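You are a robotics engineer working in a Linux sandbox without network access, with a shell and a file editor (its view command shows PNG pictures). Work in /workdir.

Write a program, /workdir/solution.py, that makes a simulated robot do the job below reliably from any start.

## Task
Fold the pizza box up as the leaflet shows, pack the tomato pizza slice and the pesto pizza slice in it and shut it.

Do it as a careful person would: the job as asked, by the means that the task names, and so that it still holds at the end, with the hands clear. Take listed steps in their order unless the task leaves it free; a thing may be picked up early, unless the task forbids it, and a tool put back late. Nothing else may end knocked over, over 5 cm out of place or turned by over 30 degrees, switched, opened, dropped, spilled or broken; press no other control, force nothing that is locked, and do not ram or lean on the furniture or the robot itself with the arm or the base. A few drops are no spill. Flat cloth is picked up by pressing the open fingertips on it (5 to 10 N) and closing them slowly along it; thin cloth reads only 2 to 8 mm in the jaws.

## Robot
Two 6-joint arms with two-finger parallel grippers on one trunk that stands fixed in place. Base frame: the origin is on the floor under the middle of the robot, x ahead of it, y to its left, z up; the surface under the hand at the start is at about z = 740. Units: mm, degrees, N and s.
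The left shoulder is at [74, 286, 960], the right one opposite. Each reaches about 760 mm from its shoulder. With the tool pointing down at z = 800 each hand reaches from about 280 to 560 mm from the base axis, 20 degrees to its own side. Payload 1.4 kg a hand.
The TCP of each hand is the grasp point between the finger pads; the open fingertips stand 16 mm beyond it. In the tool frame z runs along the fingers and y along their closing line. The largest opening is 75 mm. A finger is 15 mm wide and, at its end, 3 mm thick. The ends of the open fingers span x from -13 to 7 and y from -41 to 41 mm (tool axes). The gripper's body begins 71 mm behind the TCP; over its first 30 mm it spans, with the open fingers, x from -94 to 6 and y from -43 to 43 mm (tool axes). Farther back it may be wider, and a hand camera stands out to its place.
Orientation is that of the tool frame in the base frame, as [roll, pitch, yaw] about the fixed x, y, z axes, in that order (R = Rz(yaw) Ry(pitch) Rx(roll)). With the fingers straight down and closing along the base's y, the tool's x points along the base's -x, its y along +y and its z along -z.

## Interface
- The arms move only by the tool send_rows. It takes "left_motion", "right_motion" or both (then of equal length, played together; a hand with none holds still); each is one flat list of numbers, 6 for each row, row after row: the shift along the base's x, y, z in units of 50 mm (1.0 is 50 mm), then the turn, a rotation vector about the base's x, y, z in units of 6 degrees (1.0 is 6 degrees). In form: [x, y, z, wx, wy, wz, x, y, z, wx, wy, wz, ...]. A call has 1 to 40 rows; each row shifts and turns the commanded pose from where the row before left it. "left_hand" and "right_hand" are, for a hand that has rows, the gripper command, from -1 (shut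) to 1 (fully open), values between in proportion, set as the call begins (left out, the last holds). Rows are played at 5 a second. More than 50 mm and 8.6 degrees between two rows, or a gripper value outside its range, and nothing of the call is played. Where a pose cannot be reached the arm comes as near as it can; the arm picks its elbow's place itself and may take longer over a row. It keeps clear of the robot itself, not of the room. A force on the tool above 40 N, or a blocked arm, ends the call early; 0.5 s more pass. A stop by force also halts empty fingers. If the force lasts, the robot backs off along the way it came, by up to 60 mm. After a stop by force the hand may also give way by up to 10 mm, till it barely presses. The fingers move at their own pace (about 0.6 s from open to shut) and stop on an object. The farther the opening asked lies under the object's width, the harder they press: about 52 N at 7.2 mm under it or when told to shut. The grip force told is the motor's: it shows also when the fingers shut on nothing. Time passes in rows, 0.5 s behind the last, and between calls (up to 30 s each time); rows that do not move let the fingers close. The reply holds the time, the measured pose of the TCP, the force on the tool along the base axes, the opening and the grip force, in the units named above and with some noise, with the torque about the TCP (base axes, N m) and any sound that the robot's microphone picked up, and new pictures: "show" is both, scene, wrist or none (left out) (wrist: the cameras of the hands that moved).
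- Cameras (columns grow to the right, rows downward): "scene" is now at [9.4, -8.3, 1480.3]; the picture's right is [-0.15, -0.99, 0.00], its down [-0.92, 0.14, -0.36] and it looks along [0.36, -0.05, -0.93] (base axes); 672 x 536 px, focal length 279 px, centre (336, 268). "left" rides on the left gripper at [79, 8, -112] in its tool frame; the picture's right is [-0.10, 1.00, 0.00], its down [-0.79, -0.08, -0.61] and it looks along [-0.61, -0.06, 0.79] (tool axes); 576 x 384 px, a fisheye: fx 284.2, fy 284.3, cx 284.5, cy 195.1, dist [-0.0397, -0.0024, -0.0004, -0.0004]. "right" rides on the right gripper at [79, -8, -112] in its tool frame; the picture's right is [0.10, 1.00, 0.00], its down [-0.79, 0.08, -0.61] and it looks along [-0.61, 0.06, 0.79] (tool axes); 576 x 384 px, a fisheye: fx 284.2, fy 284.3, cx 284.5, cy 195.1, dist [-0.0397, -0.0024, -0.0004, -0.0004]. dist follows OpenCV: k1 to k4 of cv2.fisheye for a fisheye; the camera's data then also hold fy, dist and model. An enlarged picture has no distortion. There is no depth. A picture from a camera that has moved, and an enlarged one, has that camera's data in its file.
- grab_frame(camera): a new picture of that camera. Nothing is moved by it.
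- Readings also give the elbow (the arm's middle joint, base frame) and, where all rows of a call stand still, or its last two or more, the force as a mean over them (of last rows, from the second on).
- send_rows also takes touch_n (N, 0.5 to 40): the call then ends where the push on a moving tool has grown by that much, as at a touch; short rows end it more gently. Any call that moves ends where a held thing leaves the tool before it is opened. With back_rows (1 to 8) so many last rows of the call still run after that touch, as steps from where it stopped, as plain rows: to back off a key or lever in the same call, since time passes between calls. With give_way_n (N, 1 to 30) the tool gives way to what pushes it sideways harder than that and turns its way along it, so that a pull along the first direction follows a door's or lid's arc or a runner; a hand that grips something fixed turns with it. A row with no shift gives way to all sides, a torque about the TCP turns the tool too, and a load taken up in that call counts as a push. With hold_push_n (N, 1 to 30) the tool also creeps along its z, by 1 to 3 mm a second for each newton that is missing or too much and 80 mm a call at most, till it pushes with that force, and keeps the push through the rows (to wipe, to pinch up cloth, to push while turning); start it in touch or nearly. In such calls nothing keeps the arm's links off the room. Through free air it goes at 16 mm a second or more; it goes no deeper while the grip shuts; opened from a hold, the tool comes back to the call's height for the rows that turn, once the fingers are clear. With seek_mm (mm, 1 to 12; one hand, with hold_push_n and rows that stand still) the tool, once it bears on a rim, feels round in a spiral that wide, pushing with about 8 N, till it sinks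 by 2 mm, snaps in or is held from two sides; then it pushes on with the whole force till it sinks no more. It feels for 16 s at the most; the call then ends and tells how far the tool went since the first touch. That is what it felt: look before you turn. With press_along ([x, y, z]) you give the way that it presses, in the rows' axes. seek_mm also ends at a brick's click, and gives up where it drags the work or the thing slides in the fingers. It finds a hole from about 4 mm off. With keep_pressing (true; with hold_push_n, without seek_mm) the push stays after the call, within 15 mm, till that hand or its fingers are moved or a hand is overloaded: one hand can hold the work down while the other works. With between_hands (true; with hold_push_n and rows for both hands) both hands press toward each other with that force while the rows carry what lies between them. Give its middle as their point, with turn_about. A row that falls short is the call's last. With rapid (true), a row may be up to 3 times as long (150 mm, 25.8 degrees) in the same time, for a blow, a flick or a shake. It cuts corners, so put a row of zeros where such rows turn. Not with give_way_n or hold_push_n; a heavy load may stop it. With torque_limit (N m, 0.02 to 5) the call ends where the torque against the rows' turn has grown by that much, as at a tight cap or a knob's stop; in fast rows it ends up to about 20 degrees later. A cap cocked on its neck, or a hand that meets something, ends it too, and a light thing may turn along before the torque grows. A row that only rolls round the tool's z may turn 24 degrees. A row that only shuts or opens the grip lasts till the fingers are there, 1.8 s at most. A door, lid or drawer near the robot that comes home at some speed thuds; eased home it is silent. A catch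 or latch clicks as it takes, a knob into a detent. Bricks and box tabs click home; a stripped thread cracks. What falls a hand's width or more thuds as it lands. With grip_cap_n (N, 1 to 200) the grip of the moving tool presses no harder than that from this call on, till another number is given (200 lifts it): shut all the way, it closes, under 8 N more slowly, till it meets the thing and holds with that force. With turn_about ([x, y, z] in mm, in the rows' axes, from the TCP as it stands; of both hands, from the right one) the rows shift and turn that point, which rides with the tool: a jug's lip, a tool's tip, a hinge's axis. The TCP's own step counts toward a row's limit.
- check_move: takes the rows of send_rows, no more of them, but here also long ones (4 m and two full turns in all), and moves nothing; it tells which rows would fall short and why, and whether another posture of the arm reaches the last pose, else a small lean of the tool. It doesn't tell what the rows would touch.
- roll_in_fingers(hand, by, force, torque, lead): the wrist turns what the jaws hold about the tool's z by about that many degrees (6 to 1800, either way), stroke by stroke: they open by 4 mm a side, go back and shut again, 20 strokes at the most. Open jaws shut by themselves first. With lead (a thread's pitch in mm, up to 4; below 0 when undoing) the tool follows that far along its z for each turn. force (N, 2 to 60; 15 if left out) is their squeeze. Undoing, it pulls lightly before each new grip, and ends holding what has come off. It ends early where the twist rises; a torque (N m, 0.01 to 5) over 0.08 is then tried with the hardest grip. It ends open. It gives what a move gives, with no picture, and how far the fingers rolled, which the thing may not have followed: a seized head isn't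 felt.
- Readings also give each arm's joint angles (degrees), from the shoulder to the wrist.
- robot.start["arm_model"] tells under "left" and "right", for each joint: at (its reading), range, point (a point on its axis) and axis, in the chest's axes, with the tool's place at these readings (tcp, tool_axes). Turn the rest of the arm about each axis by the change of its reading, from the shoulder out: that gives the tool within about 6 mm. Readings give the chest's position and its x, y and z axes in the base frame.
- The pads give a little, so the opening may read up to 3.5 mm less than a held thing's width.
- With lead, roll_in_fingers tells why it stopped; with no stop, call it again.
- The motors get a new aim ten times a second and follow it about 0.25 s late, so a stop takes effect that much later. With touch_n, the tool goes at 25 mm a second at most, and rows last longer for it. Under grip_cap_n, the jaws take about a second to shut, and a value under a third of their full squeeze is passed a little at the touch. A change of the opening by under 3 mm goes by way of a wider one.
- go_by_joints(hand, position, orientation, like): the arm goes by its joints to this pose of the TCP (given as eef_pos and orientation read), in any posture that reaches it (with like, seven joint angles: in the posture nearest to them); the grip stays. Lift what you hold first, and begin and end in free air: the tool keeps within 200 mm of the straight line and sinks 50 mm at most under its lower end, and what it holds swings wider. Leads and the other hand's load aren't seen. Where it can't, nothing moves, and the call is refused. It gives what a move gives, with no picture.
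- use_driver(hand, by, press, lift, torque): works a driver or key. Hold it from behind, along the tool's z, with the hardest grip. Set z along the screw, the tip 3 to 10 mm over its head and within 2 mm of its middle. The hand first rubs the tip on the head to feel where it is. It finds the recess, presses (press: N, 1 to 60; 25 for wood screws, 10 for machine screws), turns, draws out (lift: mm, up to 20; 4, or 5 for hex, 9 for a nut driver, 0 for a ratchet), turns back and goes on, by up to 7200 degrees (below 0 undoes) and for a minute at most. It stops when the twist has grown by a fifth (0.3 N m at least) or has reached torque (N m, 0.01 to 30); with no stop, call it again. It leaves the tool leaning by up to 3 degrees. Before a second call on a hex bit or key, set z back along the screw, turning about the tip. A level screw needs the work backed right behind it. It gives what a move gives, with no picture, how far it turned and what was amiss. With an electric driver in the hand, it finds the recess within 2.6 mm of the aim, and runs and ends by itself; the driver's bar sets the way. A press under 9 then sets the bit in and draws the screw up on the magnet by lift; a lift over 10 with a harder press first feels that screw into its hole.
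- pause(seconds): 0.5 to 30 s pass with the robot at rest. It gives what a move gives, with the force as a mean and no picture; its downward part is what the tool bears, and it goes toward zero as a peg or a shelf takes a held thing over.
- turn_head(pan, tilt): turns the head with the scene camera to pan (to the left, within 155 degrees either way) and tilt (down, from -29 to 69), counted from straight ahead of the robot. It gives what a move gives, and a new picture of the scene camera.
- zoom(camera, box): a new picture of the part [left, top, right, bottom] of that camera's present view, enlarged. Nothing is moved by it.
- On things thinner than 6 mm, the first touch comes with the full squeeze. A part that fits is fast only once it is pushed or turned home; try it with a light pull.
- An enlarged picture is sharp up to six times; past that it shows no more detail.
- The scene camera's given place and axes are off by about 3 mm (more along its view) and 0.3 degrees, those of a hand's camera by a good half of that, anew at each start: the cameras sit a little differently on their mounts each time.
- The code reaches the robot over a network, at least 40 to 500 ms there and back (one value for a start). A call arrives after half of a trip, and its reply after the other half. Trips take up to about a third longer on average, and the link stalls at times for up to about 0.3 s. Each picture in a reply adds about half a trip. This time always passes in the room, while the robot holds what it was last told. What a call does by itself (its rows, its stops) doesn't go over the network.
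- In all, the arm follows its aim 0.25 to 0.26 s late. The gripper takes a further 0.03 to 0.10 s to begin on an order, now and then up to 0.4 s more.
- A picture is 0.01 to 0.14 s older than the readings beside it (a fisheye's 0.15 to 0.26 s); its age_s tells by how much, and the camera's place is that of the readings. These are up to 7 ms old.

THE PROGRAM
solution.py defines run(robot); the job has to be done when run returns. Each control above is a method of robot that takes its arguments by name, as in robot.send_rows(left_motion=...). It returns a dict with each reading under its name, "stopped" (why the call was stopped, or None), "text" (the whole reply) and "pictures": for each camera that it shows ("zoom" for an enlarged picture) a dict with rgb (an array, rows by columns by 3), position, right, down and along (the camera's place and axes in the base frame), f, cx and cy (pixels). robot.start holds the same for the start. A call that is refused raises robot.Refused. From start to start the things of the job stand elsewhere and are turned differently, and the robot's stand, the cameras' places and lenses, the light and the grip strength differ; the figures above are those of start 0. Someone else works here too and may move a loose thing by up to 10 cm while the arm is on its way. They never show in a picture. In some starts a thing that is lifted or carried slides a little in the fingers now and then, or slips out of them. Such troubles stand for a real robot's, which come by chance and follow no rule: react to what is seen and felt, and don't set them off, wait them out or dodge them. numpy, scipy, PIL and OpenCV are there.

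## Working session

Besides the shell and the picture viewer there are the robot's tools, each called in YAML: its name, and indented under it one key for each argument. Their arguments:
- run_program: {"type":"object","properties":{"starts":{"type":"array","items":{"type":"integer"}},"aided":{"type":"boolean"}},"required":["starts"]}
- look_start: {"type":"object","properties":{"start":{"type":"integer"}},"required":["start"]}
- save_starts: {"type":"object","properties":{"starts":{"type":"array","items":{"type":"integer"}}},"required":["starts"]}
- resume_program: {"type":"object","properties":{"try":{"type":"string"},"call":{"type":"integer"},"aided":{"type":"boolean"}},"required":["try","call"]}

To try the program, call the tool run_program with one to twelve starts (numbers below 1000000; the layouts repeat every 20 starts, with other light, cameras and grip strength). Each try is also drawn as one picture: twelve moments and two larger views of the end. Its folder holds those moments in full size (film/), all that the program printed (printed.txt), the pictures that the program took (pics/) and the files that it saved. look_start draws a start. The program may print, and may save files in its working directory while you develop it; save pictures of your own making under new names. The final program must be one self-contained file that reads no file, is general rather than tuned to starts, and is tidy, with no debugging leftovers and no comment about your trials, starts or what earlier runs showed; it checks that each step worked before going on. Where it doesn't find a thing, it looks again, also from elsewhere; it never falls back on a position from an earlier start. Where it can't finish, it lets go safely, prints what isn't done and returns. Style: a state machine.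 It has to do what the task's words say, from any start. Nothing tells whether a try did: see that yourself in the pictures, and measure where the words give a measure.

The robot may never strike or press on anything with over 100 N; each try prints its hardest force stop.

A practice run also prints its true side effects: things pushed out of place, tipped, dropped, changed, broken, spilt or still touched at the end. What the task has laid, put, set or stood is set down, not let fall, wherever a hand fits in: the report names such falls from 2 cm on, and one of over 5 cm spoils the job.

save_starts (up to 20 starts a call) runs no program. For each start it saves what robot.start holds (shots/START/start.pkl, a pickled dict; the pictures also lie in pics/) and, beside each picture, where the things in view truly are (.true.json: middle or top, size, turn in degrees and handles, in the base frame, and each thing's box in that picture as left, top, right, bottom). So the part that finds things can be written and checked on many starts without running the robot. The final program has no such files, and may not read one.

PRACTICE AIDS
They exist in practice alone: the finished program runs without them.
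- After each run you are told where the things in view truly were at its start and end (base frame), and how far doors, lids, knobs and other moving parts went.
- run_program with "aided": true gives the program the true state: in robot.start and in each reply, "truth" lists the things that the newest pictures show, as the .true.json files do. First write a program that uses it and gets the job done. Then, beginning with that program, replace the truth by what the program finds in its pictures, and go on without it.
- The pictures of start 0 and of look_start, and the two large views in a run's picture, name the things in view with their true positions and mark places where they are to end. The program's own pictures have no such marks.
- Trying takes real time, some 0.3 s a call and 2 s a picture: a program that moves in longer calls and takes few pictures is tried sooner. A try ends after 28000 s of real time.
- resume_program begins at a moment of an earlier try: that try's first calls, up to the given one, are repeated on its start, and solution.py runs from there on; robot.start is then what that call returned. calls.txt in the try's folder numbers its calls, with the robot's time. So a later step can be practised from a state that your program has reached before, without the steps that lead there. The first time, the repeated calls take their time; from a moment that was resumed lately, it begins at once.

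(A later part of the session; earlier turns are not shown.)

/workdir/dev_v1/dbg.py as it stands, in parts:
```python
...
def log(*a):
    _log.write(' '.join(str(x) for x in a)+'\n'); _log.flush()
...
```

run_program:
  starts: [6,1,7,14,8,2]
  aided: true

```text
start 6: the program ran to its end; ended at 1377 s after 499 calls; force stops 1, the hardest at 40 N; side effects: none; picture: runs/071_start6/film.png
truly, at the start (base frame, mm): pizza box middle [356.0, 120.0, 741.0], turned 1.0 degrees; tomato pizza slice middle [458.0, -245.0, 763.0], turned -113.0 degrees; pizza box inside top [356.0, 122.0, 743.0], turned 1.0 degrees; pesto pizza slice middle [547.0, -290.0, 763.0], turned -120.0 degrees; pizza box lid flap middle [352.0, 421.0, 741.0], turned to 0.0 degrees (shut 90.0, open 0.0); pizza box lid middle [353.0, 326.0, 741.0], turned to 0.0 degrees (shut 90.0, open 0.0); pizza box right lid wing middle [444.0, 330.0, 741.0], turned to 0.0 degrees (shut 90.0, open 0.0); pizza box left lid wing middle [262.0, 327.0, 741.0], turned to 0.0 degrees (shut 90.0, open 0.0); slim beaker middle [400.0, -790.0, 796.0], turned -90.0 degrees; pizza box back wall middle [354.0, 226.0, 741.0], turned to -0.0 degrees (shut 90.0, open 0.0); pizza box right back ear middle [454.0, 226.0, 741.0], turned to 0.0 degrees (shut 90.0, open 0.0); beaker ring middle [256.0, -839.0, 748.0], turned -82.0 degrees; pizza box left back ear middle [255.0, 223.0, 741.0], turned to 0.0 degrees (shut 90.0, open 0.0); spacer tube middle [430.0, -900.0, 790.0], turned -90.0 degrees; leaflet middle [656.0, 231.0, 873.0], turned -80.0 degrees; serving board middle [502.0, -267.0, 746.0], turned -116.0 degrees
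truly, at the end (base frame, mm): pizza box middle [342.0, 96.0, 741.0], turned -1.0 degrees; tomato pizza slice middle [380.0, 94.0, 754.0], turned -91.0 degrees; pizza box inside top [342.0, 97.0, 743.0], turned -1.0 degrees; pesto pizza slice middle [306.0, 95.0, 754.0], turned -90.0 degrees; slim beaker middle [400.0, -790.0, 796.0], turned -90.0 degrees; pizza box left back ear middle [282.0, 180.0, 760.0], turned to 89.2 degrees (shut 90.0, open 0.0); pizza box back wall middle [342.0, 183.0, 760.0], turned to 86.8 degrees (shut 90.0, open 0.0); beaker ring middle [256.0, -839.0, 748.0], turned -82.0 degrees; serving board middle [503.0, -267.0, 746.0], turned -116.0 degrees; pizza box right back ear middle [403.0, 178.0, 760.0], turned to 89.2 degrees (shut 90.0, open 0.0)
truly, parts that move: pizza box lid flap turns from 90 (shut) to 0 (open) degrees: 0 at the start, 0 to 119.3 on the way, 83.6 at the end; pizza box lid turns from 90 (shut) to 0 (open) degrees: 0 at the start, -0.5 to 95.7 on the way, 95.5 at the end; pizza box right lid wing turns from 90 (shut) to 0 (open) degrees: 0 at the start, 0 to 160.7 on the way, 94.3 at the end; pizza box left lid wing turns from 90 (shut) to 0 (open) degrees: 0 at the start, 0 to 159.3 on the way, 89.9 at the end; pizza box back wall turns from 90 (shut) to 0 (open) degrees: -0 at the start, -1.2 to 90.7 on the way, 86.8 at the end; pizza box right back ear turns from 90 (shut) to 0 (open) degrees: 0 at the start, -35.2 to 148.5 on the way, 89.2 at the end; pizza box left back ear turns from 90 (shut) to 0 (open) degrees: 0 at the start, -46.8 to 146.7 on the way, 89.2 at the end; pizza box left side turns from 90 (shut) to 0 (open) degrees: 0 at the start, 0 to 150.8 on the way, 89.5 at the end

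start 1: the program ran to its end; ended at 531 s after 170 calls; force stops 0; side effects: none; picture: runs/071_start1/film.png
truly, at the start (base frame, mm): pizza box middle [470.0, 170.0, 741.0], turned 14.0 degrees; tomato pizza slice middle [509.0, -116.0, 763.0], turned 141.0 degrees; pizza box inside top [470.0, 171.0, 743.0], turned 14.0 degrees; pesto pizza slice middle [442.0, -190.0, 763.0], turned 134.0 degrees; pizza box left side middle [373.0, 146.0, 741.0], turned to 0.0 degrees (shut 90.0, open 0.0); pizza box left back ear middle [348.0, 247.0, 741.0], turned to 0.0 degrees (shut 90.0, open 0.0); pizza box back wall middle [445.0, 272.0, 741.0], turned to -0.0 degrees (shut 90.0, open 0.0); pizza box left front ear middle [398.0, 43.0, 741.0], turned to 0.0 degrees (shut 90.0, open 0.0); pizza box left lid wing middle [332.0, 350.0, 741.0], turned to 0.0 degrees (shut 90.0, open 0.0); pizza box front wall middle [495.0, 67.0, 741.0], turned to -0.0 degrees (shut 90.0, open 0.0); pizza box lid middle [421.0, 369.0, 741.0], turned to 0.0 degrees (shut 90.0, open 0.0); pizza box wall top middle [500.0, 46.0, 741.0], turned to 0.0 degrees (shut 90.0, open 0.0); pizza box right side middle [567.0, 193.0, 741.0], turned to 0.0 degrees (shut 90.0, open 0.0); pizza box right back ear middle [542.0, 295.0, 741.0], turned to 0.0 degrees (shut 90.0, open 0.0); pizza box inner wall middle [505.0, 25.0, 741.0], turned to 0.0 degrees (shut 90.0, open 0.0); pizza box right lid wing middle [509.0, 393.0, 741.0], turned to 0.0 degrees (shut 90.0, open 0.0)
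truly, at the end (base frame, mm): pizza box middle [314.0, 156.0, 741.0], turned -12.0 degrees; tomato pizza slice middle [509.0, -116.0, 763.0], turned 141.0 degrees; pizza box inside top [314.0, 158.0, 743.0], turned -12.0 degrees; pesto pizza slice middle [442.0, -190.0, 763.0], turned 134.0 degrees; pizza box right side middle [402.0, 138.0, 758.0], turned to 63.4 degrees (shut 90.0, open 0.0); pizza box left side middle [234.0, 173.0, 760.0], turned to 88.6 degrees (shut 90.0, open 0.0); pizza box back wall middle [336.0, 259.0, 742.0], turned to 0.2 degrees (shut 90.0, open 0.0); pizza box right back ear middle [423.0, 240.0, 758.0], turned to 0.4 degrees (shut 90.0, open 0.0); pizza box left back ear middle [249.0, 276.0, 760.0], turned to -17.6 degrees (shut 90.0, open 0.0); pizza box front wall middle [293.0, 53.0, 742.0], turned to 0.4 degrees (shut 90.0, open 0.0); pizza box right front ear middle [380.0, 34.0, 758.0], turned to -0.1 degrees (shut 90.0, open 0.0); pizza box left front ear middle [206.0, 72.0, 760.0], turned to -17.5 degrees (shut 90.0, open 0.0); pizza box lid middle [356.0, 357.0, 742.0], turned to -0.2 degrees (shut 90.0, open 0.0); pizza box wall top middle [288.0, 32.0, 742.0], turned to -0.0 degrees (shut 90.0, open 0.0); pizza box right lid wing middle [446.0, 341.0, 742.0], turned to 0.2 degrees (shut 90.0, open 0.0); pizza box left lid wing middle [268.0, 378.0, 742.0], turned to 0.1 degrees (shut 90.0, open 0.0)
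truly, parts that move: pizza box left side turns from 90 (shut) to 0 (open) degrees: 0 at the start, 0 to 148.9 on the way, 88.6 at the end; pizza box left back ear turns from 90 (shut) to 0 (open) degrees: 0 at the start, -39.1 to 0.2 on the way, -17.6 at the end; pizza box back wall turns from 90 (shut) to 0 (open) degrees: -0 at the start, -0.3 to 0.4 on the way, 0.2 at the end; pizza box left front ear turns from 90 (shut) to 0 (open) degrees: 0 at the start, -39.2 to 0.1 on the way, -17.5 at the end; pizza box left lid wing turns from 90 (shut) to 0 (open) degrees: 0 at the start, 0 to 0.1 on the way, 0.1 at the end; pizza box front wall turns from 90 (shut) to 0 (open) degrees: -0 at the start, -0 to 0.8 on the way, 0.4 at the end; pizza box lid turns from 90 (shut) to 0 (open) degrees: 0 at the start, -0.4 to 0.2 on the way, -0.2 at the end; pizza box wall top turns from 90 (shut) to 0 (open) degrees: 0 at the start, 0 to 0 on the way, -0 at the end
side_walls: the left camera does not show the box as expected
side_walls: a pose of the right hand is out of reach
recover: a pose of the right hand is out of reach
side_walls: the box is out of reach
side_walls: the box is out of reach
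side_walls: the box is out of reach
side_walls: the box is out of reach
Not done: the side walls are not up; the ears are not folded in; the front wall is not rolled in; the tabs are not in their slots; the wings and the flap of the lid are not folded; the back wall is not up; the slices are not both packed; the lid is not shut.

start 7: the program ran to its end; ended at 2538 s after 1003 calls; force stops 15, the hardest at 45 N; side effects: pizza lid is still touched; picture: runs/071_start7/film.png
truly, at the start (base frame, mm): pizza box middle [251.0, 49.0, 741.0], turned -23.0 degrees; tomato pizza slice middle [309.0, -332.0, 763.0], turned 17.0 degrees; pizza box inside top [251.0, 51.0, 743.0], turned -23.0 degrees; pesto pizza slice middle [286.0, -235.0, 763.0], turned 10.0 degrees; serving board middle [297.0, -283.0, 746.0], turned 14.0 degrees; pizza box lid flap middle [367.0, 327.0, 741.0], turned to 0.0 degrees (shut 90.0, open 0.0); pizza box left lid wing middle [247.0, 276.0, 741.0], turned to 0.0 degrees (shut 90.0, open 0.0); pizza box lid middle [330.0, 238.0, 741.0], turned to 0.0 degrees (shut 90.0, open 0.0); pizza box right front ear middle [301.0, -87.0, 741.0], turned to 0.0 degrees (shut 90.0, open 0.0); pizza box right lid wing middle [415.0, 206.0, 741.0], turned to 0.0 degrees (shut 90.0, open 0.0); pizza box inner wall middle [193.0, -88.0, 741.0], turned to 0.0 degrees (shut 90.0, open 0.0); pizza box left back ear middle [199.0, 184.0, 741.0], turned to 0.0 degrees (shut 90.0, open 0.0); pizza box wall top middle [201.0, -68.0, 741.0], turned to 0.0 degrees (shut 90.0, open 0.0); pizza box back wall middle [291.0, 146.0, 741.0], turned to -0.0 degrees (shut 90.0, open 0.0); pizza box front wall middle [210.0, -48.0, 741.0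], turned to -0.0 degrees (shut 90.0, open 0.0); pizza box right side middle [343.0, 10.0, 741.0], turned to 0.0 degrees (shut 90.0, open 0.0)
truly, at the end (base frame, mm): pizza box middle [317.0, 135.0, 741.0], turned 1.0 degrees; tomato pizza slice middle [350.0, 159.0, 754.0], turned 88.0 degrees; pizza box inside top [317.0, 137.0, 743.0], turned 1.0 degrees; pesto pizza slice middle [279.0, 156.0, 754.0], turned 90.0 degrees; pizza box lid flap middle [314.0, 308.0, 922.0], turned to 52.4 degrees (shut 90.0, open 0.0); pizza box wall top middle [318.0, 51.0, 779.0], turned to 87.8 degrees (shut 90.0, open 0.0); pizza box front wall middle [318.0, 48.0, 760.0], turned to 89.2 degrees (shut 90.0, open 0.0); pizza box inner wall middle [318.0, 55.0, 761.0], turned to 91.1 degrees (shut 90.0, open 0.0); pizza box lid middle [315.0, 285.0, 834.0], turned to 41.2 degrees (shut 90.0, open 0.0); pizza box left front ear middle [259.0, 51.0, 760.0], turned to 89.4 degrees (shut 90.0, open 0.0); pizza box right lid wing middle [391.0, 274.0, 842.0], turned to 95.4 degrees (shut 90.0, open 0.0); pizza box left lid wing middle [238.0, 272.0, 842.0], turned to 90.0 degrees (shut 90.0, open 0.0); pizza box left side middle [235.0, 134.0, 760.0], turned to 89.1 degrees (shut 90.0, open 0.0); pizza box right side middle [399.0, 136.0, 760.0], turned to 89.4 degrees (shut 90.0, open 0.0); pizza box back wall middle [316.0, 238.0, 750.0], turned to 26.8 degrees (shut 90.0, open 0.0); pizza box right back ear middle [376.0, 222.0, 760.0], turned to 81.6 degrees (shut 90.0, open 0.0)
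truly, parts that move: pizza box lid flap turns from 90 (shut) to 0 (open) degrees: 0 at the start, 0 to 105.3 on the way, 52.4 at the end; pizza box left lid wing turns from 90 (shut) to 0 (open) degrees: 0 at the start, 0 to 172 on the way, 90 at the end; pizza box lid turns from 90 (shut) to 0 (open) degrees: 0 at the start, -0.5 to 65.8 on the way, 41.2 at the end; pizza box right front ear turns from 90 (shut) to 0 (open) degrees: 0 at the start, -33.1 to 147.5 on the way, 89.4 at the end; pizza box right lid wing turns from 90 (shut) to 0 (open) degrees: 0 at the start, -0.2 to 160.8 on the way, 95.4 at the end; pizza box inner wall turns from 90 (shut) to 0 (open) degrees: 0 at the start, -1.3 to 110.5 on the way, 91.1 at the end; pizza box left back ear turns from 90 (shut) to 0 (open) degrees: 0 at the start, -11.1 to 149.4 on the way, 84.3 at the end; pizza box wall top turns from 90 (shut) to 0 (open) degrees: 0 at the start, 0 to 98.2 on the way, 87.8 at the end
side_walls: the left camera does not show the box as expected
side_walls: the left camera does not show the box as expected
side_walls: the left camera does not show the box as expected
side_walls: the box is out of reach
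lid_edges: the wing- does not stay up
lid_edges: the wing+ does not stay up
shut: the arm stopped: stopped in row 15 (left hand): the force on the tool passed its limit at 40 N (the readings are from after the stop); the commanded pose is now the measured one
shut: the arm stopped: stopped in row 23 (left hand): the force on the tool passed its limit at 44 N (the readings are from after the stop); the commanded pose is now the measured one
shut: the arm stopped: stopped in row 23 (left hand): the force on the tool passed its limit at 45 N (the readings are from after the stop); the commanded pose is now the measured one
shut: the arm stopped: stopped in row 23 (left hand): the force on the tool passed its limit at 44 N (the readings are from after the stop); the commanded pose is now the measured one
shut: the arm stopped: stopped in row 23 (left hand): the force on the tool passed its limit at 42 N (the readings are from after the stop); the commanded pose is now the measured one
shut: the arm stopped: stopped in row 24 (left hand): the force on the tool passed its limit at 43 N (the readings are from after the stop); the commanded pose is now the measured one
shut: the arm stopped: stopped in row 22 (left hand): the force on the tool passed its limit at 44 N (the readings are from after the stop); the commanded pose is now the measured one
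Not done: the lid is not shut.

start 14: the program ran to its end; ended at 1408 s after 459 calls; force stops 0; side effects: none; picture: runs/071_start14/film.png
truly, at the start (base frame, mm): pizza box middle [363.0, 202.0, 741.0], turned -16.0 degrees; tomato pizza slice middle [617.0, -100.0, 763.0], turned 61.0 degrees; pizza box inside top [363.0, 203.0, 743.0], turned -16.0 degrees; pesto pizza slice middle [532.0, -48.0, 763.0], turned 54.0 degrees; slim beaker middle [500.0, -640.0, 796.0], turned -90.0 degrees; pizza box left side middle [266.0, 229.0, 741.0], turned to 0.0 degrees (shut 90.0, open 0.0); pizza box left front ear middle [238.0, 127.0, 741.0], turned to 0.0 degrees (shut 90.0, open 0.0); pizza box front wall middle [334.0, 100.0, 741.0], turned to -0.0 degrees (shut 90.0, open 0.0); pizza box wall top middle [328.0, 79.0, 741.0], turned to 0.0 degrees (shut 90.0, open 0.0); beaker ring middle [357.0, -689.0, 748.0], turned -82.0 degrees; pizza box inner wall middle [322.0, 59.0, 741.0], turned to 0.0 degrees (shut 90.0, open 0.0); pizza box left back ear middle [295.0, 330.0, 741.0], turned to 0.0 degrees (shut 90.0, open 0.0); pizza box back wall middle [392.0, 303.0, 741.0], turned to -0.0 degrees (shut 90.0, open 0.0); pizza box right side middle [459.0, 174.0, 741.0], turned to 0.0 degrees (shut 90.0, open 0.0); pizza box right front ear middle [430.0, 72.0, 741.0], turned to 0.0 degrees (shut 90.0, open 0.0); pizza box right back ear middle [487.0, 275.0, 741.0], turned to 0.0 degrees (shut 90.0, open 0.0)
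truly, at the end (base frame, mm): pizza box middle [319.0, 110.0, 743.0], turned 7.0 degrees; tomato pizza slice middle [617.0, -100.0, 763.0], turned 61.0 degrees; pizza box inside top [319.0, 112.0, 744.0], turned 7.0 degrees; pesto pizza slice middle [532.0, -48.0, 763.0], turned 54.0 degrees; pizza box right side middle [406.0, 120.0, 761.0], turned to 69.6 degrees (shut 90.0, open 0.0); pizza box wall top middle [328.0, 28.0, 782.0], turned to 86.2 degrees (shut 90.0, open 0.0); pizza box right front ear middle [428.0, 19.0, 758.0], turned to -28.0 degrees (shut 90.0, open 0.0); pizza box inner wall middle [328.0, 31.0, 763.0], turned to 92.7 degrees (shut 90.0, open 0.0); pizza box front wall middle [329.0, 24.0, 763.0], turned to 89.1 degrees (shut 90.0, open 0.0); pizza box right back ear middle [377.0, 202.0, 766.0], turned to 85.8 degrees (shut 90.0, open 0.0); pizza box left side middle [237.0, 101.0, 762.0], turned to 88.5 degrees (shut 90.0, open 0.0); pizza box back wall middle [307.0, 215.0, 742.0], turned to 0.5 degrees (shut 90.0, open 0.0); pizza box left back ear middle [249.0, 187.0, 761.0], turned to 88.3 degrees (shut 90.0, open 0.0); serving board middle [575.0, -74.0, 746.0], turned 58.0 degrees; pizza box right lid wing middle [370.0, 325.0, 755.0], turned to 95.6 degrees (shut 90.0, open 0.0); pizza box lid middle [295.0, 314.0, 741.0], turned to 0.4 degrees (shut 90.0, open 0.0)
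truly, parts that move: pizza box left side turns from 90 (shut) to 0 (open) degrees: 0 at the start, 0 to 143.6 on the way, 88.5 at the end; pizza box left front ear turns from 90 (shut) to 0 (open) degrees: 0 at the start, -22 to 150.3 on the way, 89.4 at the end; pizza box front wall turns from 90 (shut) to 0 (open) degrees: -0 at the start, -0 to 89.9 on the way, 89.1 at the end; pizza box wall top turns from 90 (shut) to 0 (open) degrees: 0 at the start, 0 to 97.9 on the way, 86.2 at the end; pizza box inner wall turns from 90 (shut) to 0 (open) degrees: 0 at the start, -1.4 to 109.8 on the way, 92.7 at the end; pizza box left back ear turns from 90 (shut) to 0 (open) degrees: 0 at the start, -22 to 148.7 on the way, 88.3 at the end; pizza box back wall turns from 90 (shut) to 0 (open) degrees: -0 at the start, -0.3 to 0.9 on the way, 0.5 at the end; pizza box right side turns from 90 (shut) to 0 (open) degrees: 0 at the start, 0 to 151.3 on the way, 69.6 at the end
lid_edges: the left camera does not show the box as expected
back_wall: the left camera does not show the box as expected
back_wall: the left camera does not show the box as expected
back_wall: the left camera does not show the box as expected
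back_wall: the left camera does not show the box as expected
back_wall: the left camera does not show the box as expected
back_wall: the left camera does not show the box as expected
back_wall: the left camera does not show the box as expected
Not done: the back wall is not up; the slices are not both packed; the lid is not shut.

start 8: the program ran to its end; ended at 2099 s after 697 calls; force stops 1, the hardest at 40 N; side effects: none; picture: runs/071_start8/film.png
truly, at the start (base frame, mm): pizza box middle [290.0, 194.0, 741.0], turned 49.0 degrees; tomato pizza slice middle [433.0, -151.0, 763.0], turned -104.0 degrees; pizza box inside top [289.0, 195.0, 743.0], turned 49.0 degrees; pesto pizza slice middle [529.0, -180.0, 763.0], turned -111.0 degrees; slim beaker middle [400.0, -690.0, 796.0], turned -90.0 degrees; pizza box left side middle [224.0, 118.0, 741.0], turned to 0.0 degrees (shut 90.0, open 0.0); pizza box front wall middle [369.0, 124.0, 741.0], turned to -0.0 degrees (shut 90.0, open 0.0); pizza box wall top middle [386.0, 110.0, 741.0], turned to 0.0 degrees (shut 90.0, open 0.0); pizza box left front ear middle [304.0, 49.0, 741.0], turned to 0.0 degrees (shut 90.0, open 0.0); pizza box right side middle [356.0, 269.0, 741.0], turned to 0.0 degrees (shut 90.0, open 0.0); pizza box back wall middle [211.0, 263.0, 741.0], turned to -0.0 degrees (shut 90.0, open 0.0); pizza box inner wall middle [402.0, 96.0, 741.0], turned to 0.0 degrees (shut 90.0, open 0.0); pizza box left back ear middle [146.0, 188.0, 741.0], turned to 0.0 degrees (shut 90.0, open 0.0); pizza box right front ear middle [436.0, 199.0, 741.0], turned to 0.0 degrees (shut 90.0, open 0.0); pizza box right back ear middle [277.0, 338.0, 741.0], turned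 to 0.0 degrees (shut 90.0, open 0.0); beaker ring middle [257.0, -739.0, 748.0], turned -82.0 degrees
truly, at the end (base frame, mm): pizza box middle [341.0, 91.0, 741.0], turned 1.0 degrees; tomato pizza slice middle [377.0, 93.0, 754.0], turned -90.0 degrees; pizza box inside top [341.0, 92.0, 743.0], turned 1.0 degrees; pesto pizza slice middle [306.0, 91.0, 754.0], turned -89.0 degrees; slim beaker middle [400.0, -690.0, 796.0], turned -90.0 degrees; leaflet middle [430.0, 701.0, 873.0], turned -156.0 degrees; beaker ring middle [257.0, -739.0, 748.0], turned -82.0 degrees; pizza box left back ear middle [279.0, 173.0, 760.0], turned to 89.2 degrees (shut 90.0, open 0.0); pizza box back wall middle [340.0, 178.0, 760.0], turned to 86.2 degrees (shut 90.0, open 0.0); spacer tube middle [430.0, -800.0, 790.0], turned -90.0 degrees; pizza box right back ear middle [434.0, 191.0, 760.0], turned to -38.0 degrees (shut 90.0, open 0.0)
truly, parts that move: pizza box left side turns from 90 (shut) to 0 (open) degrees: 0 at the start, 0 to 146.9 on the way, 89.6 at the end; pizza box front wall turns from 90 (shut) to 0 (open) degrees: -0 at the start, -0.2 to 90.7 on the way, 89.2 at the end; pizza box wall top turns from 90 (shut) to 0 (open) degrees: 0 at the start, 0 to 98.3 on the way, 87.6 at the end; pizza box left front ear turns from 90 (shut) to 0 (open) degrees: 0 at the start, -31.1 to 150.5 on the way, 89.4 at the end; pizza box right side turns from 90 (shut) to 0 (open) degrees: 0 at the start, 0 to 151.9 on the way, 89.5 at the end; pizza box back wall turns from 90 (shut) to 0 (open) degrees: -0 at the start, -1.9 to 90.7 on the way, 86.2 at the end; pizza box inner wall turns from 90 (shut) to 0 (open) degrees: 0 at the start, -1.4 to 109.6 on the way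, 91.3 at the end; pizza box left back ear turns from 90 (shut) to 0 (open) degrees: 0 at the start, -31 to 144.3 on the way, 89.2 at the end
side_walls: the left camera does not show the box as expected
ears: the left camera does not show the box as expected
ears: the right camera does not show the box as expected
ears: no place is found for the box where the hands reach
ears: no place is found for the box where the hands reach
ears: no place is found for the box where the hands reach
ears: no place is found for the box where the hands reach
packing: a pose of the right hand is out of reach

start 2: the program ran to its end; ended at 1249 s after 474 calls; force stops 1, the hardest at 40 N; side effects: none; picture: runs/071_start2/film.png
truly, at the start (base frame, mm): pizza box middle [384.0, 166.0, 741.0], turned 21.0 degrees; tomato pizza slice middle [326.0, -122.0, 763.0], turned 117.0 degrees; pizza box inside top [383.0, 168.0, 743.0], turned 21.0 degrees; pesto pizza slice middle [234.0, -162.0, 763.0], turned 110.0 degrees; serving board middle [280.0, -142.0, 746.0], turned 114.0 degrees; pizza box back wall middle [347.0, 265.0, 741.0], turned to -0.0 degrees (shut 90.0, open 0.0); pizza box left side middle [290.0, 131.0, 741.0], turned to 0.0 degrees (shut 90.0, open 0.0); pizza box left back ear middle [254.0, 229.0, 741.0], turned to 0.0 degrees (shut 90.0, open 0.0); pizza box left front ear middle [327.0, 32.0, 741.0], turned to 0.0 degrees (shut 90.0, open 0.0); pizza box right side middle [478.0, 201.0, 741.0], turned to 0.0 degrees (shut 90.0, open 0.0); pizza box right back ear middle [441.0, 299.0, 741.0], turned to 0.0 degrees (shut 90.0, open 0.0); pizza box front wall middle [421.0, 67.0, 741.0], turned to -0.0 degrees (shut 90.0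, open 0.0); pizza box lid middle [312.0, 358.0, 741.0], turned to 0.0 degrees (shut 90.0, open 0.0); pizza box wall top middle [428.0, 47.0, 741.0], turned to 0.0 degrees (shut 90.0, open 0.0); pizza box inner wall middle [436.0, 27.0, 741.0], turned to 0.0 degrees (shut 90.0, open 0.0); pizza box left lid wing middle [226.0, 329.0, 741.0], turned to 0.0 degrees (shut 90.0, open 0.0)
truly, at the end (base frame, mm): pizza box middle [365.0, 94.0, 741.0], turned 10.0 degrees; tomato pizza slice middle [326.0, -123.0, 763.0], turned 116.0 degrees; pizza box inside top [365.0, 96.0, 743.0], turned 10.0 degrees; pesto pizza slice middle [234.0, -163.0, 763.0], turned 109.0 degrees; pizza box left back ear middle [286.0, 166.0, 764.0], turned to 88.5 degrees (shut 90.0, open 0.0); pizza box right back ear middle [415.0, 188.0, 764.0], turned to 88.1 degrees (shut 90.0, open 0.0); pizza box left side middle [280.0, 80.0, 760.0], turned to 75.8 degrees (shut 90.0, open 0.0); pizza box back wall middle [347.0, 198.0, 742.0], turned to 0.1 degrees (shut 90.0, open 0.0); pizza box right side middle [450.0, 109.0, 760.0], turned to 75.8 degrees (shut 90.0, open 0.0); pizza box left front ear middle [316.0, 4.0, 765.0], turned to 95.8 degrees (shut 90.0, open 0.0); pizza box right front ear middle [442.0, 26.0, 765.0], turned to 95.8 degrees (shut 90.0, open 0.0); pizza box inner wall middle [382.0, -3.0, 759.0], turned to 96.6 degrees (shut 90.0, open 0.0); pizza box front wall middle [382.0, -6.0, 752.0], turned to 33.9 degrees (shut 90.0, open 0.0); pizza box wall top middle [385.0, -20.0, 765.0], turned to 81.2 degrees (shut 90.0, open 0.0); pizza box lid middle [330.0, 297.0, 742.0], turned to -0.1 degrees (shut 90.0, open 0.0); pizza box left lid wing middle [240.0, 284.0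, 742.0], turned to 0.2 degrees (shut 90.0, open 0.0)
truly, parts that move: pizza box back wall turns from 90 (shut) to 0 (open) degrees: -0 at the start, -0.4 to 0.7 on the way, 0.1 at the end; pizza box left side turns from 90 (shut) to 0 (open) degrees: 0 at the start, 0 to 141.8 on the way, 75.8 at the end; pizza box left back ear turns from 90 (shut) to 0 (open) degrees: 0 at the start, -12.4 to 149 on the way, 88.5 at the end; pizza box left front ear turns from 90 (shut) to 0 (open) degrees: 0 at the start, -12.1 to 150.2 on the way, 95.8 at the end; pizza box right side turns from 90 (shut) to 0 (open) degrees: 0 at the start, 0 to 150.6 on the way, 75.8 at the end; pizza box right back ear turns from 90 (shut) to 0 (open) degrees: 0 at the start, -45.8 to 148.7 on the way, 88.1 at the end; pizza box front wall turns from 90 (shut) to 0 (open) degrees: -0 at the start, -0 to 90.9 on the way, 33.9 at the end; pizza box lid turns from 90 (shut) to 0 (open) degrees: 0 at the start, -0.3 to 0.2 on the way, -0.1 at the end
front_wall: the front wall has not stayed rolled in
front_wall: the front wall has not stayed rolled in
front_wall: the right camera does not show the box as expected
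front_wall: the front wall has not stayed rolled in
front_wall: the left camera does not show the box as expected
front_wall: the left camera does not show the box as expected
front_wall: the left camera does not show the box as expected
Not done: the front wall is not rolled in; the tabs are not in their slots; the wings and the flap of the lid are not folded; the back wall is not up; the slices are not both packed; the lid is not shut.
```

View /workdir/runs/071_start6/film.png

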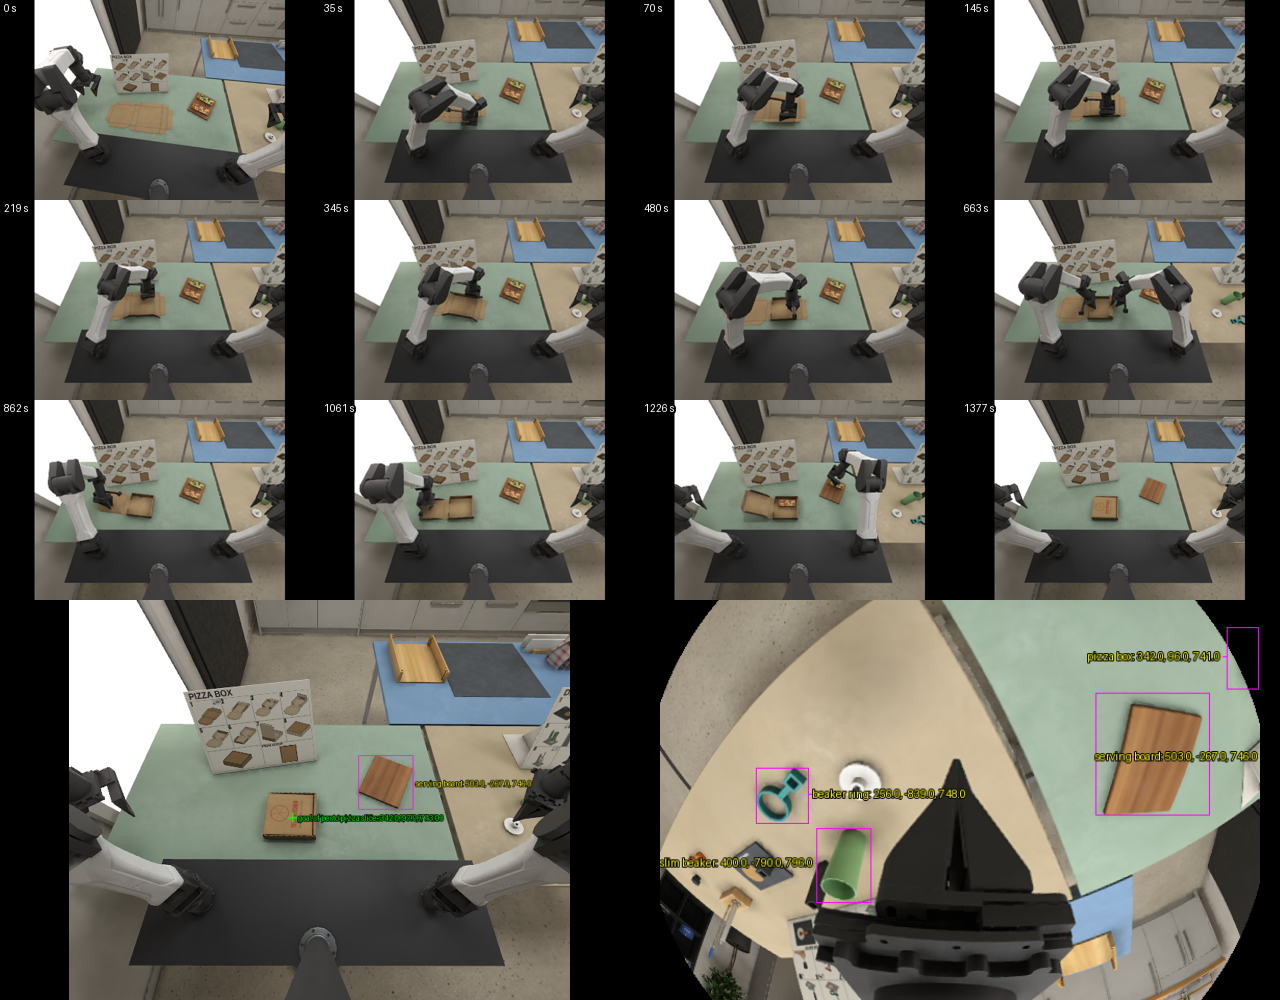

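```bash
cd /workdir; cat > L <<'E'
# L run [from] [to]
awk -v a=${2:-0} -v b=${3:-9999} '{n=($1=="NOTE")?$2:$1} n+0>=a&&n+0<=b' runs/$1/log.txt | grep -v "heard: a.*click" | sed "s/(the readings are.*//; s/; the commanded.*//; s/'//g; s/  */ /g; s/ stroke//" | cut -c1-${W:-150}
E
sh L 071_start6
```

```text
3 == survey t=6 T(356,120,0,1,0) d(4,4,-0) 
6 == calibrate t=25 T(356,120,0,1,0) d(2,2,-0) 
17 side- (left, -1, -10) 0->12 true 13 [356 117 0] d(5,-3,-1) 
28 side- (left, -1, -10) 12->33 true 30 [353 118 0] d(3,-2,-0) 
 NOTE 32 stopped in row 2 (left hand): the force on the tool passed its limit at 40 N 
35 side- (left, -1, 0) 33->35 true 30 [355 122 1] d(3,1,-0) side- 36/30
50 side- (left, -1, 0) 35->86 true 83 bent 160 [364 122 2] d(2,-1,0) 
64 side- (left, -1, 0) 86->93 true 90 bent 160 [367 123 2] d(3,-0,-0) be- -1/-23 fe- 0/-23
75 side+ (left, 1, 0) 0->11 true 13 [365 119 3] d(2,-4,1) fe- -1/-23
86 side+ (left, 1, 0) 11->25 true 25 [353 119 2] d(2,-5,1) fe- -1/-23
101 side+ (left, 1, 0) 25->85 true 84 bent 160 [334 122 0] d(1,-4,1) fe- -2/-23
115 side+ (left, 1, 0) 85->91 true 89 bent 160 [323 124 -1] d(3,-4,1) be+ 0/-16 fe+ 0/-15 fe- -2/-23
115 == side_walls t=332 T(320,128,0,-2,0) side+=89 side-=90 d(3,-4,1) be+ 0/-16 fe+ 0/-15 fe- -2/-23
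122 shift [323 124 -1] goal [360. 120.] -10 -> [359 119 -10]
148 shift [352 116 -12] goal [345. 100.] 0 -> [343 103 0]
168 == ears t=528 T(342,110,1,1,0) be+=89 be-=88 fe+=89 fe-=88 d(-4,-2,1) 
180 top (left, -1, 0) 0->5 true 5 0 [342 111 1] d(-0,-2,0) 
191 top (left, -1, 0) 5->9 true 8 1 [347 118 1] d(3,-2,1) 
202 top (left, -1, 0) 9->12 true 11 2 [348 123 0] d(4,-1,0) 
213 top (left, -1, 0) 12->14 true 12 2 [343 129 0] d(-1,-1,0) 
242 == front_wall t=694 T(343,131,0,0,0) front=89 fe+=90 fe-=90 inner=102 top=77 d(0,-1,-1) 
 NOTE 248 heard: click, click
251 == tabs t=719 T(344,131,0,0,0) top=87 d(-0,-0,-1) 
263 wing- (left, 1, 10) 0->6 true 6 [340 132 0] d(-1,-2,-0) 
274 wing- (left, 1, 10) 6->26 true 24 [348 132 -2] d(0,-2,0) 
288 wing- (left, 1, 0) 26->59 true 34 bent 162 [353 124 -6] d(-8,-6,1) wing- 59/34
302 wing- (left, 1, 0) 59->88 true 86 bent 162 [362 129 -7] d(0,-1,-0) 
316 wing- (left, 1, 0) 88->97 true 95 bent 162 [362 132 -7] d(1,1,0) 
327 wing+ (left, -1, -10) 0->9 true 8 [358 136 -8] d(-3,4,-1) 
 NOTE 335 stopped in row 4 (left hand): the arm was blocked (hand on something outside)
338 wing+ (left, -1, 0) 9->29 true 28 [350 133 -4] d(-5,3,-1) 
 NOTE 348 stopped in row 6 (left hand): the arm was blocked (hand on something outside)
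351 wing+ (left, -1, 0) 29->78 true 78 [341 126 1] d(-5,1,-1) 
366 wing+ (left, -1, 0) 78->100 true 96 bent 162 [340 124 2] d(-5,-1,-1) 
377 flap (left, 1, 0) 0->16 true 20 [342 129 2] d(-3,0,-1) 
390 flap (left, 1, 0) 16->48 true 50 bent 105 [342 127 2] d(-3,-1,-1) 
403 flap (left, 1, 0) 48->61 true 62 bent 105 [342 128 2] d(-3,-0,-1) 
403 == lid_edges t=1069 T(345,128,1,3,0) flap=62 wing+=96 wing-=94 d(-3,-0,-1) 
410 shift [342 128 2] goal [345. 100.] 0 -> [346 95 0]
425 == back_wall t=1150 T(342,95,0,0,0) back=38 be+=89 be-=88 d(-2,-4,-1) flap 62/52 wing- 97/90
444 laid tomato (right, 180, 12, -90) true[38 -2 3] yaw -91 tilt 0
462 laid pesto (right, 180, 12, -90) true[-35 -1 3] yaw -90 tilt 0
465 == packing t=1272 T(342,95,0,0,0) top=87 d(-0,-3,-0) wing- 96/90
499 == shut t=1377 T(342,96,0,-1,0) back=87 be+=89 be-=89 d(-4,-5,-0) 
```

```bash
cd /workdir; sh L 071_start1 | grep -v "== "; echo; sh L 071_start8 0 330 | grep -v "== rec\|== surv\|== calib"
```

```text
17 side- (left, -1, 0) 0->10 true 13 [457 170 14] d(-10,1,1) 
28 side- (left, -1, 0) 10->28 true 26 [457 173 14] d(-11,4,0) 
43 side- (left, -1, 0) 28->85 true 84 bent 160 [461 174 15] d(-11,3,1) 
50 shift [461 174 15] goal [390. 140.] 0 -> [387 141 0]
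64 side- (left, -1, 0) 85->91 true 89 bent 160 [391 140 -1] d(-11,2,0) be- 0/-18 fe- 1/-18
75 side+ (left, 1, 10) 0->6 true 10 [387 137 0] d(-13,1,1) be- -2/-18 fe- 0/-18
86 side+ (left, 1, 0) 6->19 true 20 [381 138 0] d(-13,2,1) be- -1/-18 fe- 0/-18
 NOTE 95 stopped in row 3 (left hand): the arm was blocked (hand on something outside)
98 side+ (left, 1, 0) 19->43 true 27 [360 140 -2] d(-9,-0,2) be- -1/-18 fe- 0/-18 side+ 43/27
113 side+ (left, 1, 0) 43->82 true 35 bent 160 [337 145 -4] d(13,-3,2) be- -1/-18 fe- 0/-18 side+ 83/35
114 TROUBLE in side_walls [shift_box:1197, approach:1089, look:1083] the left camera does not show the box as expected
129 TROUBLE in side_walls [shift_box:1199, lift_off:1021, command_for:362] a pose of the right hand is out of reach
131 TROUBLE in recover [let_go:1811, lift_off:1021, command_for:362] a pose of the right hand is out of reach
 NOTE 147 stopped in row 3 (left hand): the arm was blocked (hand on something outside)
150 side+ (left, 1, 0) 40->64 true 63 [302 161 -11] d(-12,5,1) be- -7/-18 fe- 0/-18
150 TROUBLE in side_walls [arrange:1173, shift:1981, shift_box:1194] the box is out of reach
160 TROUBLE in side_walls [arrange:1173, shift:1981, shift_box:1194] the box is out of reach
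165 TROUBLE in side_walls [arrange:1173, shift:1981, shift_box:1194] the box is out of reach
170 TROUBLE in side_walls [arrange:1173, shift:1981, shift_box:1194] the box is out of reach

17 side+ (left, 1, 0) 0->12 true 14 [297 189 49] d(5,-6,0) 
28 side+ (left, 1, 0) 12->29 true 31 [297 190 49] d(4,-5,0) 
 NOTE 40 stopped in row 2 (left hand): the force on the tool passed its limit at 40 N 
43 TROUBLE in side_walls [fold:1298,:1339, look:1083] the left camera does not show the box as expected
60 shift [287 176 47] goal [330. 100.] 0 -> [330 99 0]
74 side+ (left, 1, 0) 85->93 true 91 bent 160 [315 95 -1] d(4,-8,1) be+ -1/-26 fe+ 1/-26
81 shift [315 95 -1] goal [345. 120.] 10 -> [343 119 11]
92 side- (left, -1, -10) 0->13 true 12 [336 116 11] d(2,-4,1) be+ -1/-26 fe+ 5/-26
103 side- (left, -1, -10) 13->32 true 28 [335 115 10] d(4,-5,0) be+ -1/-26
117 side- (left, -1, -10) 32->87 true 83 bent 160 [341 118 11] d(1,-3,1) be+ -1/-26
131 side- (left, -1, 0) 87->90 true 88 bent 160 [347 118 10] d(6,-3,0) be+ -1/-26 be- -1/-14 fe- 0/-14
131 == side_walls t=396 T(341,121,0,10,0) side+=89 side-=88 d(6,-3,0) be+ -1/-26 be- -1/-14 fe- 0/-14
138 shift [347 118 10] goal [360. 120.] 0 -> [359 121 0]
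157 TROUBLE in ears [shift_box:1197, approach:1089, look:1083] the left camera does not show the box as expected
184 TROUBLE in ears [ears:1848, fold_ear:1404, look:1083] the right camera does not show the box as expected
192 TROUBLE in ears [ears:1848, fold_ear:1391, arrange:1174] no place is found for the box where the hands reach
197 TROUBLE in ears [ears:1848, fold_ear:1391, arrange:1174] no place is found for the box where the hands reach
202 TROUBLE in ears [ears:1848, fold_ear:1391, arrange:1174] no place is found for the box where the hands reach
214 shift [ 543 20 -134] goal [285. 40.] -40 -> [293 42 -41]
221 shift [293 42 -41] goal [345. 100.] -10 -> [351 95 -12]
228 shift [351 95 -12] goal [345. 100.] -10 -> [350 95 -11]
235 shift [350 95 -11] goal [345. 100.] -10 -> [349 94 -11]
242 shift [349 94 -11] goal [345. 100.] -10 -> [348 94 -11]
242 TROUBLE in ears [ears:1848, fold_ear:1391, arrange:1174] no place is found for the box where the hands reach
260 == ears t=901 T(366,104,0,-16,0) be+=-22 be-=86 fe+=84 fe-=90 d(-3,-2,0) be+ 87/-22
272 top (left, -1, 0) 0->1 true 5 -1 [374 91 -18] d(0,7,1) be+ 87/-22
283 top (left, -1, 0) 1->4 true 6 -1 [380 96 -19] d(2,9,2) be+ 87/-22
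294 top (left, -1, 0) 4->4 true 9 -1 [380 95 -19] d(3,8,2) be+ 87/-22 top 3/9
301 shift [380 95 -19] goal [330. 100.] 0 -> [327 99 0]
312 top (left, -1, 0) 4->12 true 10 -1 [326 100 1] d(1,4,2) be+ 87/-22
323 top (left, -1, 0) 12->13 true 12 -1 [325 101 1] d(1,3,2) be+ 87/-22
```

```bash
cd /workdir; sh L 071_start14 | grep -v "== rec\|== surv\|== calib" | sed -n '1,60p' | cut -c1-130; echo; sh L 071_start2 | grep -v "== rec\|== surv\|== calib" | cut -c1-130
```

```text
17 side- (left, 1, 0) 0->13 true 12 [350 200 -16] d(-6,-3,1) 
28 side- (left, 1, 10) 13->32 true 30 [347 200 -16] d(-5,-3,1) 
42 side- (left, 1, 0) 32->85 true 84 bent 160 [351 200 -17] d(-4,-3,0) 
50 shift [351 200 -17] goal [345. 100.] 0 -> [344 101 0]
64 side- (left, -1, 0) 85->88 true 86 bent 160 [346 100 0] d(-5,-4,0) be- 1/-8
75 side+ (left, 1, 0) 0->5 true 8 [342 96 1] d(-6,-7,1) 
86 side+ (left, 1, 0) 5->18 true 20 [338 95 1] d(-7,-6,1) 
97 side+ (left, 1, 0) 18->31 true 32 [335 95 1] d(-7,-6,1) 
111 side+ (left, 1, 0) 31->82 true 84 bent 160 [321 96 -1] d(-7,-5,0) 
125 side+ (left, 1, 0) 82->92 true 90 bent 160 [305 97 -2] d(-7,-6,1) be+ 2/-25 fe+ 0/-25
125 == side_walls t=402 T(312,103,1,-3,0) side+=90 side-=85 d(-7,-6,1) be+ 2/-25 fe+ 0/-25
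132 shift [305 97 -2] goal [360. 100.] 0 -> [358 99 0]
167 shift [363 95 5] goal [345. 100.] 0 -> [345 101 0]
177 == ears t=601 T(344,114,1,-1,0) be+=86 be-=89 fe+=-22 fe-=90 d(-8,-1,0) fe+ 87/-22 side+ 91/75
189 top (left, -1, 0) 0->1 true 3 -1 [340 112 -3] d(-4,-2,-1) fe+ 87/-22 side+ 91/75
200 top (left, -1, 0) 1->6 true 7 -1 [342 114 -2] d(-2,-0,-1) fe+ 87/-21 side+ 91/75
211 top (left, -1, 0) 6->9 true 10 -1 [339 117 -2] d(-4,-2,-1) fe+ 87/-22 side+ 91/76
222 top (left, -1, 0) 9->12 true 13 -1 [340 118 -2] d(-4,-0,-1) fe+ 87/-22 side+ 91/76
233 top (left, -1, 0) 12->14 true 15 -1 [340 119 -2] d(-4,0,-1) fe+ 87/-22 side+ 91/76
262 == front_wall t=813 T(343,119,2,-1,1) front=89 fe+=-24 fe-=89 inner=101 top=77 d(-5,-3,-1) fe+ 87/-24 side+ 91/68
 NOTE 268 heard: click, click
271 == tabs t=840 T(342,119,2,-1,1) top=86 d(-4,-2,-1) fe+ 87/-27 side+ 89/70
282 wing- (left, 1, 10) 0->3 true 3 [333 117 -1] d(-5,-2,0) side+ 89/70
293 wing- (left, 1, 10) 3->24 true 22 [332 118 -1] d(-3,-2,0) side+ 89/70
307 wing- (left, 1, 10) 24->93 true 92 bent 162 [334 119 -1] d(-2,-2,0) side+ 89/70
317 wing+ (left, -1, 0) 0->5 true 5 [326 120 -2] d(-11,-1,-2) side+ 89/70
 NOTE 325 stopped in row 5 (left hand): the arm was blocked (hand on something outside)
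328 wing+ (left, -1, 0) 5->24 true 23 [321 118 0] d(-12,-2,-1) side+ 89/70
 NOTE 339 stopped in row 5 (left hand): the arm was blocked (hand on something outside)
342 TROUBLE in lid_edges [fold:1298,:1339, look:1083] the left camera does not show the box as expected
366 wing+ (left, 1, 10) 85->96 true 96 bent 162 [315 108 7] d(-2,-3,0) side+ 88/70
376 flap (left, 1, 10) 0->0 true 1 [307 109 7] d(-10,-4,0) side+ 88/70
387 flap (left, 1, 10) 0->15 true 16 [307 113 7] d(-10,-2,-0) side+ 88/70
401 flap (left, 1, 10) 15->60 true 59 bent 105 [309 108 7] d(-10,-2,-0) side+ 88/70
401 == lid_edges t=1170 T(319,110,2,7,1) flap=59 wing+=96 wing-=92 d(-10,-2,-0) side+ 88/70
402 TROUBLE in back_wall [shift_box:1197, approach:1089, look:1083] the left camera does not show the box as expected
411 TROUBLE in back_wall [shift_box:1197, approach:1089, look:1083] the left camera does not show the box as expected
420 TROUBLE in back_wall [shift_box:1197, approach:1089, look:1083] the left camera does not show the box as expected
429 TROUBLE in back_wall [shift_box:1197, approach:1089, look:1083] the left camera does not show the box as expected
438 TROUBLE in back_wall [shift_box:1197, approach:1089, look:1083] the left camera does not show the box as expected
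447 TROUBLE in back_wall [shift_box:1197, approach:1089, look:1083] the left camera does not show the box as expected
456 TROUBLE in back_wall [shift_box:1197, approach:1089, look:1083] the left camera does not show the box as expected

17 side- (left, -1, 0) 0->11 true 13 [387 165 20] d(9,2,0) 
32 side- (left, -1, 0) 11->43 true 27 bent 160 [413 182 23] d(1,4,1) side- 43/27
47 side- (left, -1, 0) 43->89 true 85 bent 160 [426 184 23] d(6,2,0) side- 90/85
54 shift [426 184 23] goal [345. 160.] 0 -> [343 159 0]
65 side+ (left, 1, 0) 0->11 true 12 [341 159 -1] d(6,6,0) 
76 side+ (left, 1, 0) 11->28 true 29 [338 157 -1] d(7,3,1) 
91 side+ (left, 1, 0) 28->82 true 80 bent 160 [323 158 -2] d(8,4,1) 
 NOTE 99 stopped in row 4 (left hand): the force on the tool passed its limit at 40 N 
102 side+ (left, 1, 0) 82->83 true 81 [291 164 -4] d(7,5,1) 
111 shift [291 164 -4] goal [345. 160.] 0 -> [340 159 1]
126 side+ (left, 1, 0) 83->91 true 90 bent 160 [330 160 0] d(6,5,2) be+ -3/-20 fe+ 0/-20
126 == side_walls t=360 T(324,155,1,-2,0) side+=90 side-=84 d(6,5,2) be+ -3/-20 fe+ 0/-20
134 shift [330 160 0] goal [360. 160.] 0 -> [360 161 0]
168 shift [360 164 0] goal [360. 160.] -10 -> [358 162 -10]
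178 == ears t=542 T(355,158,1,-11,0) be+=89 be-=89 fe+=89 fe-=90 d(2,3,1) 
185 shift [357 161 -10] goal [345. 160.] 0 -> [342 158 0]
193 shift [342 158 0] goal [345. 160.] 0 -> [345 157 1]
201 shift [345 157 1] goal [345. 160.] 0 -> [343 161 0]
212 top (left, -1, 0) 0->2 true 4 -2 [352 164 1] d(13,10,-0) 
223 top (left, -1, 0) 2->7 true 7 -1 [356 172 0] d(14,10,-0) inner 4/-1
234 top (left, -1, 0) 7->9 true 10 -1 [354 172 0] d(12,10,0) 
245 top (left, -1, 0) 9->11 true 12 -1 [355 173 0] d(14,10,-0) 
256 top (left, -1, 0) 11->13 true 14 -1 [355 176 0] d(14,10,1) 
267 top (left, -1, 0) 13->15 true 15 -1 [356 178 0] d(14,10,1) 
274 shift [356 178 0] goal [345. 160.] 10 -> [344 160 11]
 NOTE 294 stopped in row 3 (right hand): the held thing left the tool
305 TROUBLE in front_wall [front_wall:1855, roll_front:1438, check_front:1445] the front wall has not stayed rolled in
326 shift [342 157 10] goal [375. 100.] 10 -> [371 101 11]
 NOTE 350 stopped in row 2 (right hand): the held thing left the tool
356 TROUBLE in front_wall [front_wall:1855, roll_front:1438, check_front:1445] the front wall has not stayed rolled in
399 TROUBLE in front_wall [roll_front:1438, check_front:1443, look:1083] the right camera does not show the box as expected
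440 TROUBLE in front_wall [front_wall:1855, roll_front:1438, check_front:1445] the front wall has not stayed rolled in
453 TROUBLE in front_wall [shift_box:1197, approach:1089, look:1083] the left camera does not show the box as expected
462 TROUBLE in front_wall [roll_front:1418, approach:1089, look:1083] the left camera does not show the box as expected
471 TROUBLE in front_wall [roll_front:1418, approach:1089, look:1083] the left camera does not show the box as expected
```

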